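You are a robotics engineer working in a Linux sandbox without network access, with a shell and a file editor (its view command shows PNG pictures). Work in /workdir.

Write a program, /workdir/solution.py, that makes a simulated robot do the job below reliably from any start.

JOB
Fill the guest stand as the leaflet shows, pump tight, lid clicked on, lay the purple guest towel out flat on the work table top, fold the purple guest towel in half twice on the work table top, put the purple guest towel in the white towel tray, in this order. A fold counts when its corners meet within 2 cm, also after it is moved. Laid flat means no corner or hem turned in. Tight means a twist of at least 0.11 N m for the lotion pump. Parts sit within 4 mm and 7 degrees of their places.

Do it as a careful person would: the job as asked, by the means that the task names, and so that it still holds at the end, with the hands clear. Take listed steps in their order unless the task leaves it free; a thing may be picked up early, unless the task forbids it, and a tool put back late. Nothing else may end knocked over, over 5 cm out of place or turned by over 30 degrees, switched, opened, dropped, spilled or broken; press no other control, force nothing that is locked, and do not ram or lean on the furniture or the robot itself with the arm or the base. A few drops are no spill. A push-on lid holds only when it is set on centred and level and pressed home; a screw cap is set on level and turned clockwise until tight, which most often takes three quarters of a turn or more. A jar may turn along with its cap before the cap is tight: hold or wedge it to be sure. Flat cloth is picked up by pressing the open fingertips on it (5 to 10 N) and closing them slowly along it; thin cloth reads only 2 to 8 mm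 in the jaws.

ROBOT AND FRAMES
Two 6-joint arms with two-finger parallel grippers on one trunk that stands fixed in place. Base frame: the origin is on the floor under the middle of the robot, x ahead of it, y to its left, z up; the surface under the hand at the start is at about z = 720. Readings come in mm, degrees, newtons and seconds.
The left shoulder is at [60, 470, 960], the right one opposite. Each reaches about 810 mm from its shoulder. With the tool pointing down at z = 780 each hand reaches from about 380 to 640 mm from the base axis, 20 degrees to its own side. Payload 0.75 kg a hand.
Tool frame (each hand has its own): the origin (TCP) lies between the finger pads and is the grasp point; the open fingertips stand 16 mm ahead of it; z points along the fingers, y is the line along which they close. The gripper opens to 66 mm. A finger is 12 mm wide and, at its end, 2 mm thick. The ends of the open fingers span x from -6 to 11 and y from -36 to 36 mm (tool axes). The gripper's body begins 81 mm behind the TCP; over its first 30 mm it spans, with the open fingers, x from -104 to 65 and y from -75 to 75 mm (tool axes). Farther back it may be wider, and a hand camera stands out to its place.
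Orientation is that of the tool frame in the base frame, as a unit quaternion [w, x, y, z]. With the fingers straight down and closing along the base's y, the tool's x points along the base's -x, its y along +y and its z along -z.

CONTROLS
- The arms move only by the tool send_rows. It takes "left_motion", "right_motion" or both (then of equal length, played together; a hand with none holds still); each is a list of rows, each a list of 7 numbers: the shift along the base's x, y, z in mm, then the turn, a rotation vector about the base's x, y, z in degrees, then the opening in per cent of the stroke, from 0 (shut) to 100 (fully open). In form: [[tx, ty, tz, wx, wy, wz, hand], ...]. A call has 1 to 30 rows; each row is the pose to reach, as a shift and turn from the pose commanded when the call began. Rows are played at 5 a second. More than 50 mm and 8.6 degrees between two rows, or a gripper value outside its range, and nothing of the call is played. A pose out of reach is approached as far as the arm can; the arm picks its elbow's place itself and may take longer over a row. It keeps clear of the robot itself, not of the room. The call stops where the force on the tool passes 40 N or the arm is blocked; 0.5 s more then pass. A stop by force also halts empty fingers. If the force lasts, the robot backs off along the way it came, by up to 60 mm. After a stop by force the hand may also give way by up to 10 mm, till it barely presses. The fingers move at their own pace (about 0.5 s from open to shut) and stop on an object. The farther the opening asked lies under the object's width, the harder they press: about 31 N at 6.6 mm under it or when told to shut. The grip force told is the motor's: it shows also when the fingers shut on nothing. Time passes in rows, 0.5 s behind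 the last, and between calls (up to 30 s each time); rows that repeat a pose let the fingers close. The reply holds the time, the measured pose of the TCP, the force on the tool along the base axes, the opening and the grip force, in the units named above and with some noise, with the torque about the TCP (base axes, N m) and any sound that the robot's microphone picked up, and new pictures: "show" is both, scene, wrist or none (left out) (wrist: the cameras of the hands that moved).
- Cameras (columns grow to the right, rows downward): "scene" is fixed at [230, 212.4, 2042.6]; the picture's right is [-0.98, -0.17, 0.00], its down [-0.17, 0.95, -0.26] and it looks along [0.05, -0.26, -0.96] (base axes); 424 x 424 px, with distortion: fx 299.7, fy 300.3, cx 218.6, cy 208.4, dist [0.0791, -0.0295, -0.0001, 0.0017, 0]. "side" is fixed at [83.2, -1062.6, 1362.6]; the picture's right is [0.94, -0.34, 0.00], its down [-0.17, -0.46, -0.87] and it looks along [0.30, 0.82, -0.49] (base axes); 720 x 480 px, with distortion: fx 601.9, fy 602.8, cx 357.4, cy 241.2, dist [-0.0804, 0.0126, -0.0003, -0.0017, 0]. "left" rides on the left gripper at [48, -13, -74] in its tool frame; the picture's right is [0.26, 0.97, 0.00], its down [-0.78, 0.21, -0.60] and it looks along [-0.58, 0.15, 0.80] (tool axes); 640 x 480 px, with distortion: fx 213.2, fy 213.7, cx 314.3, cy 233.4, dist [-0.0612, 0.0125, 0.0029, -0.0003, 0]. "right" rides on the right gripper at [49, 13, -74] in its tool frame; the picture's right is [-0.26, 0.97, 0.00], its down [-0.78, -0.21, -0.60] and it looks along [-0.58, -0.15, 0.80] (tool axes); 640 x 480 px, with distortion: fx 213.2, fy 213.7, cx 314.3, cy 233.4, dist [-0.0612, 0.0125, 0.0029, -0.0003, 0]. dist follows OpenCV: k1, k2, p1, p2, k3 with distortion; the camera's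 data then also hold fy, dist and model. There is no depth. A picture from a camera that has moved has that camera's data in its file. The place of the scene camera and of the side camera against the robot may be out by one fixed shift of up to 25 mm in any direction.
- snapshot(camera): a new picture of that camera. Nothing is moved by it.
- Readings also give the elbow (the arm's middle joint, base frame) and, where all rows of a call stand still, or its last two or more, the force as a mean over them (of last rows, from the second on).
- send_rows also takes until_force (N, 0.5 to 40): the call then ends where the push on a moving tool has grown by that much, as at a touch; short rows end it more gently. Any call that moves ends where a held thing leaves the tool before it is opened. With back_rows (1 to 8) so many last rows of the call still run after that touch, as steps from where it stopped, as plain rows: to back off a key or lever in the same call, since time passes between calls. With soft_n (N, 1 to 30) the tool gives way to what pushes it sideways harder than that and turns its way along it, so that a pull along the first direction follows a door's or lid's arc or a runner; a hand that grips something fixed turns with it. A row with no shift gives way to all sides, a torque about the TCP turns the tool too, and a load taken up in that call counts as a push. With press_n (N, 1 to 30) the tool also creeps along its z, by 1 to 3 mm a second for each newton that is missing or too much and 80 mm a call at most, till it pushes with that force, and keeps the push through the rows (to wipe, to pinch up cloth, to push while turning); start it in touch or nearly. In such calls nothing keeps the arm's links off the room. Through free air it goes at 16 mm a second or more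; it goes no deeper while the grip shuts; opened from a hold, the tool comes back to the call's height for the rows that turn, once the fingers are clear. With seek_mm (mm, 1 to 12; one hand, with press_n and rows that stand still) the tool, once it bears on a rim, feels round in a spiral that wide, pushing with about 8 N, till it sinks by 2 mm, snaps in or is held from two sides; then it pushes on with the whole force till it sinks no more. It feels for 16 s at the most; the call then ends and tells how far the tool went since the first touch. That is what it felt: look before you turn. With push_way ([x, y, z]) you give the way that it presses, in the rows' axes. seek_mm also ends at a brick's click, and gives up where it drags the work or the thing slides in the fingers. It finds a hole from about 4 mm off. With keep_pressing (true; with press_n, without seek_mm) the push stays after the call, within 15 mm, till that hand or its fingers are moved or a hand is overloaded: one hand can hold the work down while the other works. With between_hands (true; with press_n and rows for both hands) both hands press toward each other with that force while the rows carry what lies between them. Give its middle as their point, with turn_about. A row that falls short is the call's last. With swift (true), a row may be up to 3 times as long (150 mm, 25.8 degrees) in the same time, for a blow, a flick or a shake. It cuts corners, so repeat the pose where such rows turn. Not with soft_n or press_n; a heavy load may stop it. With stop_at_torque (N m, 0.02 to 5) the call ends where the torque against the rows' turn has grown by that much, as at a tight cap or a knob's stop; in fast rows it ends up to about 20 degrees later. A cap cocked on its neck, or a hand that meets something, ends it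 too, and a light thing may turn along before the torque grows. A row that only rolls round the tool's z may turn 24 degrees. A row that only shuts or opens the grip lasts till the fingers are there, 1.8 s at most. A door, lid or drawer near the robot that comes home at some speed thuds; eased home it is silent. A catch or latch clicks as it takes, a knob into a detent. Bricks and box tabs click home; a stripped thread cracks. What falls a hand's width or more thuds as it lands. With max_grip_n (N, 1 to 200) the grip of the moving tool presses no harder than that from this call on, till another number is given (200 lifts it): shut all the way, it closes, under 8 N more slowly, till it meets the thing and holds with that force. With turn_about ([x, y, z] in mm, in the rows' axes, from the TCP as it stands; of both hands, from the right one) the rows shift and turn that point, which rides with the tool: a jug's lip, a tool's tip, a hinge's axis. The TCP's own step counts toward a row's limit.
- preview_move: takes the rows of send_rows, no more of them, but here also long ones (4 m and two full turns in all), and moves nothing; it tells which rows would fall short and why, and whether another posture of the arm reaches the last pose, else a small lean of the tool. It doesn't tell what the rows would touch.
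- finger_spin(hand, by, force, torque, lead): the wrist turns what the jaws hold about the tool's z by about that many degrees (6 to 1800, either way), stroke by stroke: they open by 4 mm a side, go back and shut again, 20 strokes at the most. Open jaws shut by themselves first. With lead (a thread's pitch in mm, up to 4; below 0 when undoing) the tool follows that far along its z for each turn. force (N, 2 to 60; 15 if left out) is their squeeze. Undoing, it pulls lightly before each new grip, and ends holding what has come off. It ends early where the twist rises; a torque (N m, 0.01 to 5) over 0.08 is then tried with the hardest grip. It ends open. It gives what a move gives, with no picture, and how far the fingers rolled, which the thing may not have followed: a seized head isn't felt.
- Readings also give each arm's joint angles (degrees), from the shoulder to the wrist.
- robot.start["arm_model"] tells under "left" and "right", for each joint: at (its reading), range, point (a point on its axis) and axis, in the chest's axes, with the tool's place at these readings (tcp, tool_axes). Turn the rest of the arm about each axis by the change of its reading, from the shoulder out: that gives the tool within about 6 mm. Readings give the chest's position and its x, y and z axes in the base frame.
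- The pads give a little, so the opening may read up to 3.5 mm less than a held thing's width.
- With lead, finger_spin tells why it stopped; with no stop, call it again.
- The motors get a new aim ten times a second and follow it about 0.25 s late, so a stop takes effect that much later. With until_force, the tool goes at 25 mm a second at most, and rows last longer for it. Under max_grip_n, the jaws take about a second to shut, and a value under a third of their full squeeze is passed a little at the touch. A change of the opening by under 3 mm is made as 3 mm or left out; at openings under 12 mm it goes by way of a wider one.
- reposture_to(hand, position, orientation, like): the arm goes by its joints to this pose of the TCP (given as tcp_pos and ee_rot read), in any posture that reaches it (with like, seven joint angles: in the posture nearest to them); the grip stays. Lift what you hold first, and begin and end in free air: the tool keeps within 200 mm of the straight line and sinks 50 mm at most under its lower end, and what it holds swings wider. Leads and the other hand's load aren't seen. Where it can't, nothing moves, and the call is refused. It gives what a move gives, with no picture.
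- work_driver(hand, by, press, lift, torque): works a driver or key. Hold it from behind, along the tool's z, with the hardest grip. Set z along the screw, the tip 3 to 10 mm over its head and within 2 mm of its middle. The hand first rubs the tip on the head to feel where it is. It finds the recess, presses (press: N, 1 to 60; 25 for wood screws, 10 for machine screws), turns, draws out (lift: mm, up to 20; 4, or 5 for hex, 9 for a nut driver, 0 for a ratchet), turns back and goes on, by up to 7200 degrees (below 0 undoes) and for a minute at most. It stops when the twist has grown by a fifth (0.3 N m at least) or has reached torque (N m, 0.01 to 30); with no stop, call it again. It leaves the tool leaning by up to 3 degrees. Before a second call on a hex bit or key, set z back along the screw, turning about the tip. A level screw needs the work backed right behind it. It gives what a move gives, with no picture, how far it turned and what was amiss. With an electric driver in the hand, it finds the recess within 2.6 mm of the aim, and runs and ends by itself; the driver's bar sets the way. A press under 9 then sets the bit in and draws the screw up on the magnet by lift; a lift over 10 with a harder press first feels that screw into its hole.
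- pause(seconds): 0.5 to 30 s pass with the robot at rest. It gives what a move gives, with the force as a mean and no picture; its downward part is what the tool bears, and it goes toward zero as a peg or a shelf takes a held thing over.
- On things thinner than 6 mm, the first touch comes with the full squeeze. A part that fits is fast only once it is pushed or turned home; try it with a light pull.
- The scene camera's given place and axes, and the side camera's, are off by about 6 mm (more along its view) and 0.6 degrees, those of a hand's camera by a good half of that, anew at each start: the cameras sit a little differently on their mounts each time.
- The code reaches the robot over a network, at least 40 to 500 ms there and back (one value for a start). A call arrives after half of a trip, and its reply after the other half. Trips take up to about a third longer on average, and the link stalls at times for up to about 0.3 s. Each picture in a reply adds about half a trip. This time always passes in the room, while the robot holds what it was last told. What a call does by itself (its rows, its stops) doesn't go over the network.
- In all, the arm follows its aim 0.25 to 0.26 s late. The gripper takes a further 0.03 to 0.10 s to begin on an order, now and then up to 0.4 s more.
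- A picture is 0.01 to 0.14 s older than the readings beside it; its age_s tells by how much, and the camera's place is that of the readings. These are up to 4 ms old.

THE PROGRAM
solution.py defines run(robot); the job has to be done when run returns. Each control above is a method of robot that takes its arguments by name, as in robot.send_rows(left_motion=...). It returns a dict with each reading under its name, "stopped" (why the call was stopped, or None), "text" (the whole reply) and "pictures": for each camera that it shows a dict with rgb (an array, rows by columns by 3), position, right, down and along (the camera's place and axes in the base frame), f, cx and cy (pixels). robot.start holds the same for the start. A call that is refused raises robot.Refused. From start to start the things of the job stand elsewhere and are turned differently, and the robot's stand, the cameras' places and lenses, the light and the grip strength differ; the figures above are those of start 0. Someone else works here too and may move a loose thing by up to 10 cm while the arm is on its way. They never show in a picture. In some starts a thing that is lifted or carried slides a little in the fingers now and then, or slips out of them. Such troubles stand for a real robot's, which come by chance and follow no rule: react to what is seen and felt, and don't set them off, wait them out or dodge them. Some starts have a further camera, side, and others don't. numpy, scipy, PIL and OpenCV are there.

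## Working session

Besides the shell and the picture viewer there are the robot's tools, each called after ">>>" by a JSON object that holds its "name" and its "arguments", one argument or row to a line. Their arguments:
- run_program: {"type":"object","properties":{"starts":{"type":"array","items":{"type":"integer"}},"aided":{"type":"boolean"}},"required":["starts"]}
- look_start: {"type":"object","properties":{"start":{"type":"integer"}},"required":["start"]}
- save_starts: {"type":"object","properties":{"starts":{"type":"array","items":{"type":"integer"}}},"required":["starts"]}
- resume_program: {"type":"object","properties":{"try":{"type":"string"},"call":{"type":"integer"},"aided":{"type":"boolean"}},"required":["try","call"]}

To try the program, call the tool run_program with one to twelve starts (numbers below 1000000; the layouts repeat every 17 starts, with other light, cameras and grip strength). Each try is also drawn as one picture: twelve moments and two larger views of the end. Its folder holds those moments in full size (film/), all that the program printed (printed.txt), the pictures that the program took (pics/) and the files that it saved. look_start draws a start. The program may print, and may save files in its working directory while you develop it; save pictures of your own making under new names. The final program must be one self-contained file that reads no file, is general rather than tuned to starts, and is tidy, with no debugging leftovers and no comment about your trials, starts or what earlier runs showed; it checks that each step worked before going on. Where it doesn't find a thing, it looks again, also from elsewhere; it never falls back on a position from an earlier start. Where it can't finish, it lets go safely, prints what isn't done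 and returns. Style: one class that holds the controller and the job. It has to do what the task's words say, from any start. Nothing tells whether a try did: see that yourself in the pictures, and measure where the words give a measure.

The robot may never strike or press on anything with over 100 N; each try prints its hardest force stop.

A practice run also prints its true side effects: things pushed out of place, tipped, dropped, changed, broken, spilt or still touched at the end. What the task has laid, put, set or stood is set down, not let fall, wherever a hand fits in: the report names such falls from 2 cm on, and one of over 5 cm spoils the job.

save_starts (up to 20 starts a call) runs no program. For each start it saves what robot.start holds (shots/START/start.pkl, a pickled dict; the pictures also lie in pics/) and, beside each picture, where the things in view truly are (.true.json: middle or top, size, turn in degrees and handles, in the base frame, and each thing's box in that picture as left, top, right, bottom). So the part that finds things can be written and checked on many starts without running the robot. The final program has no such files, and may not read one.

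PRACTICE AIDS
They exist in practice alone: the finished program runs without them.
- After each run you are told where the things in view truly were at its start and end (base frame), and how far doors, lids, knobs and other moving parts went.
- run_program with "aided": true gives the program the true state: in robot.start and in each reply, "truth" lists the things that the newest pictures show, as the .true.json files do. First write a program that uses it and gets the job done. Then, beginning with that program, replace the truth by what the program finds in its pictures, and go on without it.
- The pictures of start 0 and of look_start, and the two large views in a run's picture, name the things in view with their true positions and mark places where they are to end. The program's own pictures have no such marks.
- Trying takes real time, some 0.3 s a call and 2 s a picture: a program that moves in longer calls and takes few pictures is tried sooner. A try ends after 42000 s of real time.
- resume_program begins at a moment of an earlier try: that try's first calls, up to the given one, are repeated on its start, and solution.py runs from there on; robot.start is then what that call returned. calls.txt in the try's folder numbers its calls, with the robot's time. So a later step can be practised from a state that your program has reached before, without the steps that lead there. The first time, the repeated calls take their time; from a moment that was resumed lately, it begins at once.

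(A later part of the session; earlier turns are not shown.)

```bash
cd /workdir/dev && ls && wc -l core.py arms.py shapes.py things.py cloth.py job_base.py job_stand.py job_towel.py && cat build.py e6.py hooks.py
```

```text
arms.py
both.sh
build.py
cloth.py
core.py
dv.py
e1.py
e10.py
e11.py
e12.py
e13.py
e14.py
e2.py
e3.py
e4.py
e5.py
e6.py
e7.py
e8.py
e9.py
hooks.py
job_base.py
job_stand.py
job_towel.py
job_towel_old.txt
lg.py
lib.py
mock.py
mount.pkl
replay.py
shapes.py
stops.py
t1.py
t10.py
t11.py
t12.py
t13.py
t14.py
t15.py
t16.py
t17.py
t18.py
t19.py
t2.py
t20.py
t21.py
t22.py
t23.py
t24.py
t25.py
t26.py
t27.py
t28.py
t29.py
t3.py
t30.py
t31.py
t32.py
t33.py
t34.py
t35.py
t36.py
t37.py
t38.py
t39.py
t4.py
t40.py
t41.py
t42.py
t43.py
t44.py
t45.py
t46.py
t47.py
t48.py
t49.py
t5.py
t50.py
t51.py
t52.py
t53.py
t6.py
t7.py
t8.py
t9.py
things.py
vis0.py
   213 core.py
    85 arms.py
    84 shapes.py
   221 things.py
    99 cloth.py
   278 job_base.py
   627 job_stand.py
   361 job_towel.py
  1968 total
import sys,os,pickle,base64
parts=['core.py','arms.py','shapes.py','things.py','cloth.py','job_base.py','job_stand.py','job_towel.py','job_main.py']
os.chdir('/workdir/dev')
src=''.join(open(p).read() for p in parts if os.path.exists(p))
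open('lib.py','w').write(src)
if len(sys.argv)>1:
    saved='SAVED = None\n'
    if len(sys.argv)>2:
        run,n=sys.argv[2].split(':'); saved='SAVED = %r\n'%base64.b64encode(pickle.load(open(f'../runs/{run}/marks.pkl','rb'))[int(n)])
    tail='' if sys.argv[1]=='final' else open('hooks.py').read()+saved+open(sys.argv[1]).read()
    open('../solution.py','w').write(src+tail)
def body(J, L):
    calib(J); say("band", J.free_band())
    J.draw_into_tray(*J.fold_across(*J.fold_lengthwise(J.flatten())))
def run(robot): dev(robot, body)


# ================================================================ development only
import pickle, time, traceback
np.set_printoptions(suppress=True, linewidth=200, precision=1)
class Logged:
    def __init__(s, robot):
        s.robot, s.start, s.Refused, s.log, s.job, s.truth = robot, robot.start, robot.Refused, [], None, {}
        s.note(robot.start)
    def note(s, r):
        for t in r.get('truth') or []: s.truth[t['name']] = t
    def __getattr__(s, name):
        f = getattr(s.robot, name)
        def g(**k):
            r = f(**k); s.note(r)
            light = dict(r); light['pictures'] = {c: {a: b for a, b in p.items() if a != 'rgb'} for c, p in (r.get('pictures') or {}).items()}
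            s.log.append({'name': name, 'args': k, 'reply': light}); return r
        return g
def say(*a): print(*a, file=open('log.txt', 'a'))
def dev(robot, body):
    L = Logged(robot); views = []; L.marks, L.first, L.side = {}, 0, 'side' in robot.start['pictures']
    if SAVED:
        import base64; d, L.first, L.side, L.truth = pickle.loads(base64.b64decode(SAVED)); J = Job.__new__(Job); J.__dict__.update(d, robot=L)
    else: J = Job(L)
    look = J.look
    def spy(hand, *a, **k):
        v = look(hand, *a, **k); views.append((len(L.log), hand, v, J.pose(hand), J.gap(hand), dict(L.truth))); v.more = dict(boards={b: J.board(b) for b in BOARDS}, load=J.load, in_hand=J.in_hand, stands=dict(J.stands)); return v
    J.look = spy
    try: body(J, L)
    except Exception as e: print('CRASH', repr(e)); say(traceback.format_exc())
    pickle.dump(L.marks, open('marks.pkl', 'wb'))
    V = [dict(call=n, hand=h, cam=v.cam, pose=p, gap=g, truth=t, tag=getattr(v, 'tag', None), **v.more,
              pic={a: b for a, b in v.pic.items() if a != 'rgb'}) for n, h, v, p, g, t in views]
    pickle.dump(dict(start=robot.start, log=L.log, views=V, state=J.state, cov=J.cov, mount=J.mount, table=J.table, opening=J.opening,
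                     known=J.known), open('log.pkl', 'wb'))
NAMES = {'mug': 'tooth mug', 'flask': 'lotion flask', 'pot': 'cotton wool pot', 'dish': 'round soap dish', 'soap': 'round rose soap', 'pump': 'lotion pump', 'lid': 'wooden pot lid', 'brush': 'guest toothbrush', 'towel': 'purple guest towel', 'stand': 'guest stand'}
def rel(L, n):
    if NAMES[n] not in L.truth: return ''
    t, s = L.truth[NAMES[n]], L.truth['guest stand']; p = apply(inverse(board_pose([*s['centre'][:2], s['yaw'] + 90])), [*t['centre'][:2], t['foot_top_z'][0]])
    return 'TRUE %s %s tilt %s yaw %s' % (n, p.round(), t['tilt'], t['yaw'])
def extra(r): return [x[:150] for x in r['text'].split('\n') if not x.startswith(('left', 'chest', 'right_', 'right joints', 'time', 'pictures', 'truth'))]
def tw(L):
    if 'purple guest towel' not in L.truth: return np.zeros((4, 3)), 0, 0
    t = L.truth['purple guest towel']; return np.array(t['own_corners']), t['lies_open'], t['top_z']
def peek(J, L, tag, cam='side'):
    L.snapshot(camera=cam if L.side else 'scene'); c, o, z = tw(L); d = lambda a, b: np.linalg.norm((c[a] - c[b])[:2]).round(); say(tag, *(['SPREAD', max(d(a, b) for a in range(4) for b in range(4))] if tag.isupper() else []), len(L.log), '(%d)' % mark(J, L), c.round().astype(int).tolist(), o, z, 'gap', J.gap('left'), J.gap('right'))
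def mark(J, L):
    d = {k: v for k, v in J.__dict__.items() if k not in ('robot', 'look')}; d['fresh'] = {}; d['reply'] = {k: v for k, v in J.reply.items() if k != 'pictures'}
    n = L.first + len(L.log); L.marks[n] = pickle.dumps((d, n, L.side, L.truth)); return n
def calib(J):
    v = J.look('right'); J.find_board(v, 'blue tray'); J.find_board(v, 'stand')
    J.look_down('right', J.board('blue tray')[:3, 3]); J.look_down('right', J.board('stand')[:3, 3], 220, 40)
    J.locate_board('left', 'white tray', [420, 280]); J.look_down('left', J.board('white tray')[:2, 3] + [-30, -130], 230, -50)
def show_corners(o, cs): say('outline', round(area_of(o) / LONG / SHORT, 2), [(c.point.round().astype(int).tolist(), round(c.angle), round(c.flaw)) for c in cs])
```

```bash
cd /workdir/dev && cat job_towel.py
```

```text
    # ------------------------------------------------------------ seeing and taking cloth

    def stand_by(self, hand):
        goal = tool_at([330, 360 * SIDE[hand], TABLE + 260], tool_axes())
        if np.linalg.norm(offset(goal, self.pose(hand))) > 20:
            self.travel(hand, goal, STROKE)

    def free_band(self, depth=SHORT):
        """Where the towel's near edge belongs, and the right and left ends of the free table behind it."""
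        near = max(PEDESTAL[0] + 72, self.top_of('blue tray')[:, 0].min() - 10)
        tops = [np.r_[self.top_of('blue tray', 8), self.top_of('stand', 8)], self.top_of('white tray', 8)]
        right, left = (top[(top[:, 0] > near - 15) & (top[:, 0] < near + depth + 35), 1] for top in tops)
        return near, right.max(initial=-400), left.min(initial=400)

    def towel_place(self):
        """The middle of the towel's near edge when it lies flat between the trays."""
        near, right, left = self.free_band()
        half = min(LONG / 2 + 45, (left - right) / 2)
        return np.array([near, np.clip(-40, right + half, left - half)])

    def see_towel(self, hand, point, level=TABLE + 3):
        """The towel's outline and corners, from as many views as it takes to see all of it."""
        self.stand_by(OTHER[hand])
        views, spot = [], np.array(point[:2])
        for heading in (0, 0, 25, -25, 50):
            views.append(self.look_down(hand, np.clip(spot, [270, -400], [600, 400]), 350, heading * -SIDE[hand]))
            outline, unsure = towel_outline(views, level)
            if len(outline) > 100 and not unsure.any():
                break
            if len(outline) > 100:
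                spot = outline[np.argmax(sum(np.roll(unsure, k) * (40 - abs(k)) for k in range(-39, 40)))] - [10, 0]
            else:
                spot = point[:2] + turn([0, 0, 100 * len(views)])[:2, 0] * 130
        if len(outline) < 100:
            raise Trouble('the towel was not found')
        views[-1].tag = len(views)
        show_corners(outline, corners_of(outline, unsure)); peek(self, self.robot, 'seen')
        return outline, corners_of(outline, unsure)

    def see_corner(self, hand, point, within):
        """The corner that the hand's camera shows nearest to point, or None."""
        corners = [c for c in corners_of(*towel_outline([self.look(hand)])) if np.linalg.norm(c.point - point) < within]
        return min(corners, key=lambda c: np.linalg.norm(c.point - point), default=None)

    def see_edge(self, point, outward, level):
        """From above it, the towel's edge near point that faces outward: its middle and which way it faces."""
        for height, ahead in ((150, 0), (190, 40), (190, -40)):
            spot = np.r_[point + ahead * outward, TABLE + height]
            self.travel('left', self.aloft('left', spot, angle_of(outward) - 90), STROKE, show=True)
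            seen = towel_outline([self.look('left')], level)
            edge = edge_of(*seen, point, outward, 40)
            if edge:
                return middle_of(*seen, *edge), edge[1]
        raise Trouble("the towel's edge was not found")

    def cloth_grasp(self, hand, point, heading, leeway, opening=40, points=()):
        """The pose with both fingertips down on point that closes about across heading; None if there is none."""
        bearing, options = self.bearing(hand, point), []
        points = np.concatenate([self.obstacles(), self.top_of('blue tray', 8.0), np.reshape(points, (-1, 3))])
        for way in heading + np.arange(-180, 180, 15):
            off, outward = abs(wrap(way - heading, 180)), wrap(way - bearing)
            options += [(off / leeway + abs(lean) / 15 + abs(outward) / 90, way, lean) for lean in range(-24, 41, 4)
                        if off <= 3 * leeway and abs(outward) < 150]
        for _, way, lean in sorted(options):
            pose = tool_at(np.r_[point[:2], TABLE + 3], tool_axes(way, lean))
            wrist = pose[:3, 3] - 200 * pose[:3, 2] - self.arm[hand]['points'][0]
            if np.hypot(*wrist[:2]) < 610 and room_between(hand_boxes(hand, opening), lifted(pose, 5), points) > 5 and \
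                    all(self.room_in_joints(hand, lifted(pose, up)) > 3 for up in (-10, 70)):
                return pose
        return None

    def corner_grasp(self, hand, corner, toward, points=()):
        """A grasp for a corner: on the hem that leads toward a point if it lies clean, else round its tip."""
        if abs(corner.angle - 90) < 20 and corner.flaw < 7:
            along, across = sorted(corner.edges, key=lambda edge: edge @ (corner.point - toward))
            grasp = self.cloth_grasp(hand, corner.point + INSET * along + 12 * across, angle_of(along), 10, points=points)
            if grasp is not None:
                return grasp
        return self.cloth_grasp(hand, corner.point + 17 * corner.inward, angle_of(corner.inward), 25, points=points)

    def aloft(self, hand, point, heading):
        """The pose with the fingertips at point that leans away from the shoulder as little as its reach allows."""
        out = turn([0, 0, self.bearing(hand, point)])
        for lean in range(0, 90, 4):
            pose = tool_at(point, turn(-lean * out[:, 1]) @ tool_axes(heading))
            if self.room_in_joints(hand, pose) > 6:
                break
        return pose

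    def tips(self, hand):
        return apply(self.pose(hand), TIP)

    def span(self):
        return np.linalg.norm(self.tips('left') - self.tips('right'))

    def pinch(self, hand, grasp, opening, force, rise=12.0):
        """Press the open fingertips on the cloth, close them along it and lift; gives the thickness held.

        The farther the arm reaches, the softer it is."""
        self.move(hand, lifted(grasp, rise + 2), opening, speed=80)
        self.settle(hand, lifted(grasp, rise), 3.0, 2)
        reach = np.linalg.norm(grasp[:2, 3] - self.arm[hand]['points'][0][:2])
        aim = self.pressing(hand, grasp[:3, 3] + [0, 0, 2], force * (reach / 480) ** 1.5)
        self.move(hand, frame(aim, grasp[:3, :3]), speed=20, touch=True, show=True)
        say('  pressed', hand, round(heading_of(grasp)), round(np.degrees(np.arccos(-grasp[2, 2]))), self.tips(hand) - apply(grasp, TIP), self.reply[hand + '_force'])
        self.grip({hand: 0}, int(opening / 4.4))
        self.move(hand, lifted(self.pose(hand), 20), speed=40, show=True)
        say('  closed', self.gap(hand))
        return self.gap(hand)

    def take_corner(self, hand, corner, toward):
        """Pinch up a corner, by sight; tells whether it is held."""
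        for force in (10, 13, 16):
            other = hand_points(OTHER[hand], self.pose(OTHER[hand]))
            grasp = self.corner_grasp(hand, corner, toward, other)
            if grasp is None:
                break
            self.travel(hand, lifted(grasp, 75), STROKE, show=True)
            corner = self.see_corner(hand, corner.point, 45)
            grasp = corner and self.corner_grasp(hand, corner, toward, other)
            if grasp is None:
                break
            if self.pinch(hand, grasp, 40, force) > THIN:
                return True
        return False

    def lead(self, stops, headings, opening=None, **options):
        """Move fingertips through stops (x, y, height over the table); unless they are to open, they must keep the cloth."""
        for first in (0, -1):
            paths = {hand: [self.aloft(hand, np.add(stop, [0, 0, TABLE]), headings[hand]) for stop in stops[hand][first:]] for hand in stops}
            stopped = self.glide(paths, opening and dict.fromkeys(stops, opening), **{'speed': 80, **options})
            if not opening and min(map(self.gap, stops)) < THIN:
                raise Slipped('the towel slipped')
            if not stopped:
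                return
        raise Trouble(f'an arm was stopped: {stopped}')

    def release(self, points, headings, way, opening):
        """Open the fingers at points while they go on this way, so that they stroke the hem out and drag nothing back."""
        def stops(*steps):
            return {hand: [point + np.r_[ahead * way, rise] for ahead, rise in steps] for hand, point in points.items()}

        self.lead(stops((opening / 2 - 4, 0)), headings, opening, speed=20)
        self.lead(stops((33, 8), (33, 80)), headings, opening, speed=50, show=True)

    def put_down(self):
        """Lower whatever cloth the hands hold onto the table, and let go of it."""
        held = [hand for hand in HANDS if self.opening[hand] == 0 and self.gap(hand) > THIN]
        near = self.towel_place()
        points = {hand: np.r_[np.clip(self.tips(hand)[:2] - near, [50, -140], [200, 140]) + near, 40] for hand in held}
        if held:
            self.glide({hand: self.aloft(hand, points[hand] + [0, 0, TABLE], self.heading(hand)) for hand in held}, speed=60)
        for hand in [hand for hand in HANDS if self.opening[hand] == 0]:
            self.grip({hand: 45})
            self.move(hand, lifted(self.pose(hand), 80))

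    # ------------------------------------------------------------ laying the towel out

    def best_pair(self, corners, tried):
        """The two corners that are most likely the ends of a long edge and can be taken, or None."""
        def cost(pair):
            again = sum(min(np.linalg.norm(c.point - point) for point in tried) < 50 for c in pair) if tried else 0
            return sum(c.flaw + max((c.angle - 100) / 3, (80 - c.angle) / 12, 0) for c in pair) + \
                abs(np.linalg.norm(pair[0].point - pair[1].point) - LONG) / 8 + 20 * (again == 2)

        for left, right in sorted(((a, b) for a in corners for b in corners if a.point[1] - b.point[1] > 60), key=cost):
            grasp = self.corner_grasp('left', left, right.point)
            if grasp is not None and np.linalg.norm(left.point - right.point) > 170:
                taken = np.concatenate([hand_points('left', lifted(grasp, up)) for up in (-60, 0, 40)])
                if self.corner_grasp('right', right, left.point, taken) is not None:
                    return {'left': left, 'right': right}
        return None

    def take_pair(self, pair):
        """Pinch up a corner with each hand; gives the hands that hold theirs."""
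        self.travel('right', self.aloft('right', np.r_[pair['right'].point + [0, -70], TABLE + 230].clip([300, -400, 0]), 60))
        return [hand for hand in HANDS if self.take_corner(hand, pair[hand], pair[OTHER[hand]].point)]

    def spread(self):
        """With the towel in both hands: lift it, pull it taut and draw it down onto the table, toward the robot.

        Gives the length of cloth between the hands."""
        def both(*stops):
            return {hand: [np.r_[near + [ahead, SIDE[hand] * width / 2], height] for ahead, width, height in stops] for hand in HANDS}

        near, span = self.towel_place(), max(self.span() - 60, 190)
        self.glide({hand: lifted(self.pose(hand), 100) for hand in HANDS})
        self.lead(both((170, span, 340), (170, span + 10, 340)), FACING, speed=100)
        for span in np.arange(span + 25, 390, 15):
            before = self.span()
            self.lead(both((170, span, 340)), FACING, speed=40, touch=True)
            say('  span', round(span), round(self.span() - before, 1), self.reply['left_force'], self.reply['right_force'], self.gap('left'), self.gap('right'))
            if self.span() - before < 10.5 and span > 230:
                break
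        peek(self, self.robot, 'taut')
        span = self.span() - 8
        hang, last = min(LONG - 25, SHORT * LONG / (span + 55)), min(span, LONG - 2 * INSET)
        self.lead(both((hang + 45, span, hang + 25)), FACING)
        self.call('pause', seconds=1)
        self.lead(both((75, span, 50), (25, last, 11)), FACING, show=True)
        peek(self, self.robot, 'laid')
        self.release({hand: stops[0] for hand, stops in both((25, last, 11)).items()}, FACING, np.array([-0.6, 0]), 30)
        return span

    def draw_out(self, hand):
        """With a corner in one hand: let the towel hang, and draw it down across the table so that its opposite corner shows."""
        near, side = self.towel_place(), SIDE[hand]
        self.stand_by(OTHER[hand])
        self.move(hand, lifted(self.pose(hand), 100))
        stops = [np.r_[near + [ahead, side * across], height] for ahead, across, height in ((190, -130, 430), (90, 150, 12))]
        self.lead({hand: stops[:1]}, FACING, speed=100)
        self.call('pause', seconds=1.5)
        self.lead({hand: stops[1:]}, FACING)
        self.release({hand: stops[1]}, FACING, np.zeros(2), 36)

    def flatten(self):
        """Lay the towel out flat between the trays; gives its far corners."""
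        tried, areas = [], [0.0]
        for _ in range(12):
            outline, corners = self.see_towel('right', self.towel_place() + [70, 0])
            far = self.far_corners(outline, corners)
            if far:
                return far
            areas.append(area_of(outline) / (LONG * SHORT))
            stuck = len(areas) > 3 and areas[-1] < min(0.8, areas[-3] + 0.1)
            pair = None if stuck else self.best_pair(corners, tried)
            held = self.take_pair(pair) if pair else self.take_any(outline, corners)
            try:
                if len(held) == 2:
                    self.spread()
                elif held:
                    self.draw_out(held[0])
                    areas = [0.0]
            except Slipped:
                self.put_down()
            tried = [self.tips(hand)[:2] for hand in held]
        raise Trouble('the towel would not lie flat')

    def take_any(self, outline, corners):
        """Pinch up the cleanest corner that a hand can take; gives that hand in a list."""
        for corner in sorted(corners, key=lambda c: c.flaw + abs(c.angle - 90) / 5):
            for hand in sorted(HANDS, key=lambda hand: -SIDE[hand] * corner.point[1]):
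                if self.corner_grasp(hand, corner, outline.mean(0)) is not None:
                    self.stand_by(OTHER[hand])
                    return [hand] * self.take_corner(hand, corner, outline.mean(0))
        raise Trouble('no corner of the towel can be taken')

    def far_corners(self, outline, corners):
        """The far corners, by hand, if the towel lies flat and crosswise with nothing turned in and can be taken there."""
        sides = rectangle_of(corners)
        if not sides or area_of(outline) < 0.95 * LONG * SHORT:
            return None
        far, lengths = sides
        say('  sides', lengths)
        if np.abs(lengths - [LONG, SHORT, LONG, SHORT]).max() > 14 or max(c.flaw for c in corners) > 8:
            return None
        return far if all(self.corner_grasp(hand, far[hand], far[OTHER[hand]].point) is not None for hand in HANDS) else None

    # ------------------------------------------------------------ folding the towel and putting it away

    def fold_lengthwise(self, far):
        """Bring the far corners onto the near ones; gives the middle of the strip's left end and which way that faces."""
        def both(*stops):
            return {hand: [np.r_[near + [ahead, SIDE[hand] * span / 2], height] for ahead, height in stops] for hand in HANDS}

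        if len(self.take_pair(far)) < 2:
            raise Trouble('the towel could not be taken by its corners')
        near, span = self.towel_place(), self.span()
        self.lead(both((SHORT - 10, 22), (SHORT - 60, 60), (SHORT - 115, 105), (SHORT - 180, 70)), FACING, show=True)
        ends = {hand: self.see_corner(hand, near + [20, SIDE[hand] * LONG / 2], 50) for hand in HANDS}
        if not all(ends.values()):
            raise Trouble("the towel's near corners were not seen")
        peek(self, self.robot, 'top')
        left = unit(ends['left'].point - ends['right'].point)
        way, middle = np.array([-left[1], left[0]]), (ends['left'].point + ends['right'].point) / 2 - INNER_GAIN / 2 * left
        headings = {hand: angle_of(-SIDE[hand] * left) for hand in HANDS}
        points = {hand: np.r_[middle + SIDE[hand] * span / 2 * left - 23 * way, 14] for hand in HANDS}
        self.lead({hand: [points[hand]] for hand in HANDS}, headings, speed=60, show=True)
        peek(self, self.robot, 'down')
        self.release(points, headings, way, 32)
        outline, corners = self.see_towel('right', middle - 60 * way, TABLE + 9)
        size = np.ptp(outline @ np.c_[way, left], axis=0)
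        say('  strip', size)
        if abs(size[0] - SHORT / 2) > 18 or abs(size[1] - LONG) > 28:
            raise Trouble('the first fold came out crooked')
        return ends['left'].point - SHORT / 4 * way, left

    def take_end(self, end, outward):
        """Pinch up both layers at the middle of the strip's end; gives the way along the strip."""
        for bite, force in ((BITE, 9), (BITE, 12), (BITE + 5, 14)):
            end, outward = self.see_edge(end, outward, TABLE + 6)
            grasp = self.cloth_grasp('left', end - (bite / 2 - 5) * outward, angle_of(outward) - 90, 1, bite + 10)
            if grasp is None:
                break
            if self.pinch('left', grasp, bite + 10, force, 20) > 5.5:
                return -outward
            self.move('left', lifted(grasp, 10), speed=40)
            self.grip({'left': 40}, 6)
            self.move('left', lifted(grasp, 60))
        raise Trouble('the folded towel could not be taken by its end')

    def fold_across(self, end, outward):
        """Bring the strip's left end onto its right end; gives the middle of the new fold and which way that faces.

        The strip is first drawn within easy reach. How high its end is lifted sets where it folds: if the
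        flap proves short, it is lifted again, higher."""
        def along(*stops):
            return {'left': [np.r_[end - back * way, height] for back, height in stops]}

        way = self.take_end(end, outward)
        peek(self, self.robot, 'held')
        end = self.tips('left')[:2] + (LONG - BITE) * way
        drag = max(0.0, min(-140, self.free_band(SHORT / 2)[2] - LONG / 2 - 45) - end[1])
        end, height, heading = end - drag * way, LONG / 2 - BITE - 5, {'left': angle_of(way) + 90}
        self.lead(along((LONG - BITE - drag + 10, 65), (LONG - BITE - 10, 65), (245, height - 8), (175, height), (115, 92)), heading, show=True)
        end, way = self.see_end(end, way)
        peek(self, self.robot, 'top')
        for _ in range(4):
            heading = {'left': angle_of(way) + 90}
            self.lead(along((SPRING, 26)), heading, speed=60, show=True)
            end, way = self.see_end(end, way)
            short = (end - self.tips('left')[:2]) @ way - SPRING
            say('  short', short, cross(way, end - self.tips('left')[:2]), angle_of(way)); peek(self, self.robot, 'down')
            if short < 5:
                break
            height += short / 2
            self.lead(along((115, height - 20), (175, height), (115, 92)), heading)
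        self.release({'left': np.r_[end - max(short + SPRING, SPRING) * way, 26]}, heading, way, 42)
        self.call('pause', seconds=2)
        end, way = self.see_end(end, way, TABLE + 12)
        fold, outward = self.see_edge(end - FOLDED * way, -way, TABLE + 14)
        say('  folded', (end - fold) @ way); peek(self, self.robot, 'FOLDED')
        if abs((end - fold) @ way - FOLDED) > 14:
            raise Trouble('the second fold came out crooked')
        return fold, outward

    def see_end(self, end, way, level=TABLE + 6):
        """The middle of the strip's right end and which way it faces, as the left hand sees it from where it is."""
        seen = towel_outline([self.look('left')], level)
        edge = edge_of(*seen, end, way, 45)
        if not edge:
            raise Trouble("the towel's end was not seen")
        return middle_of(*seen, *edge), edge[1]

    def draw_into_tray(self, fold, outward):
        """Take the towel by its fold and draw it over the rim into the tray; hanging, its layers would part."""
        def along(*stops):
            return {'left': [np.r_[tray[:2, 3] + ahead * way, height] for ahead, height in stops]}

        heading = angle_of(outward) - 90
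        if self.pinch('left', self.aloft('left', np.r_[fold - 10 * outward, TABLE + 5], heading), 46, 0, 35) < 5.5:
            raise Trouble('the folded towel could not be taken')
        tray = self.board('white tray')
        way = max((sign * tray[:2, k] for sign in (1, -1) for k in (0, 1)), key=lambda way: way @ (unit(tray[:2, 3] - fold) + outward))
        heading = {'left': angle_of(way) - 90}
        self.move('left', lifted(self.pose('left'), 40))
        self.lead(along((-125, 70), (-30, 70), (50, 60), (78, 45), (72, 22)), heading, speed=60, show=True)
        self.grip({'left': 34}, 4)
        self.move('left', lifted(self.pose('left'), 110), show=True)
        peek(self, self.robot, 'TRAY')
```

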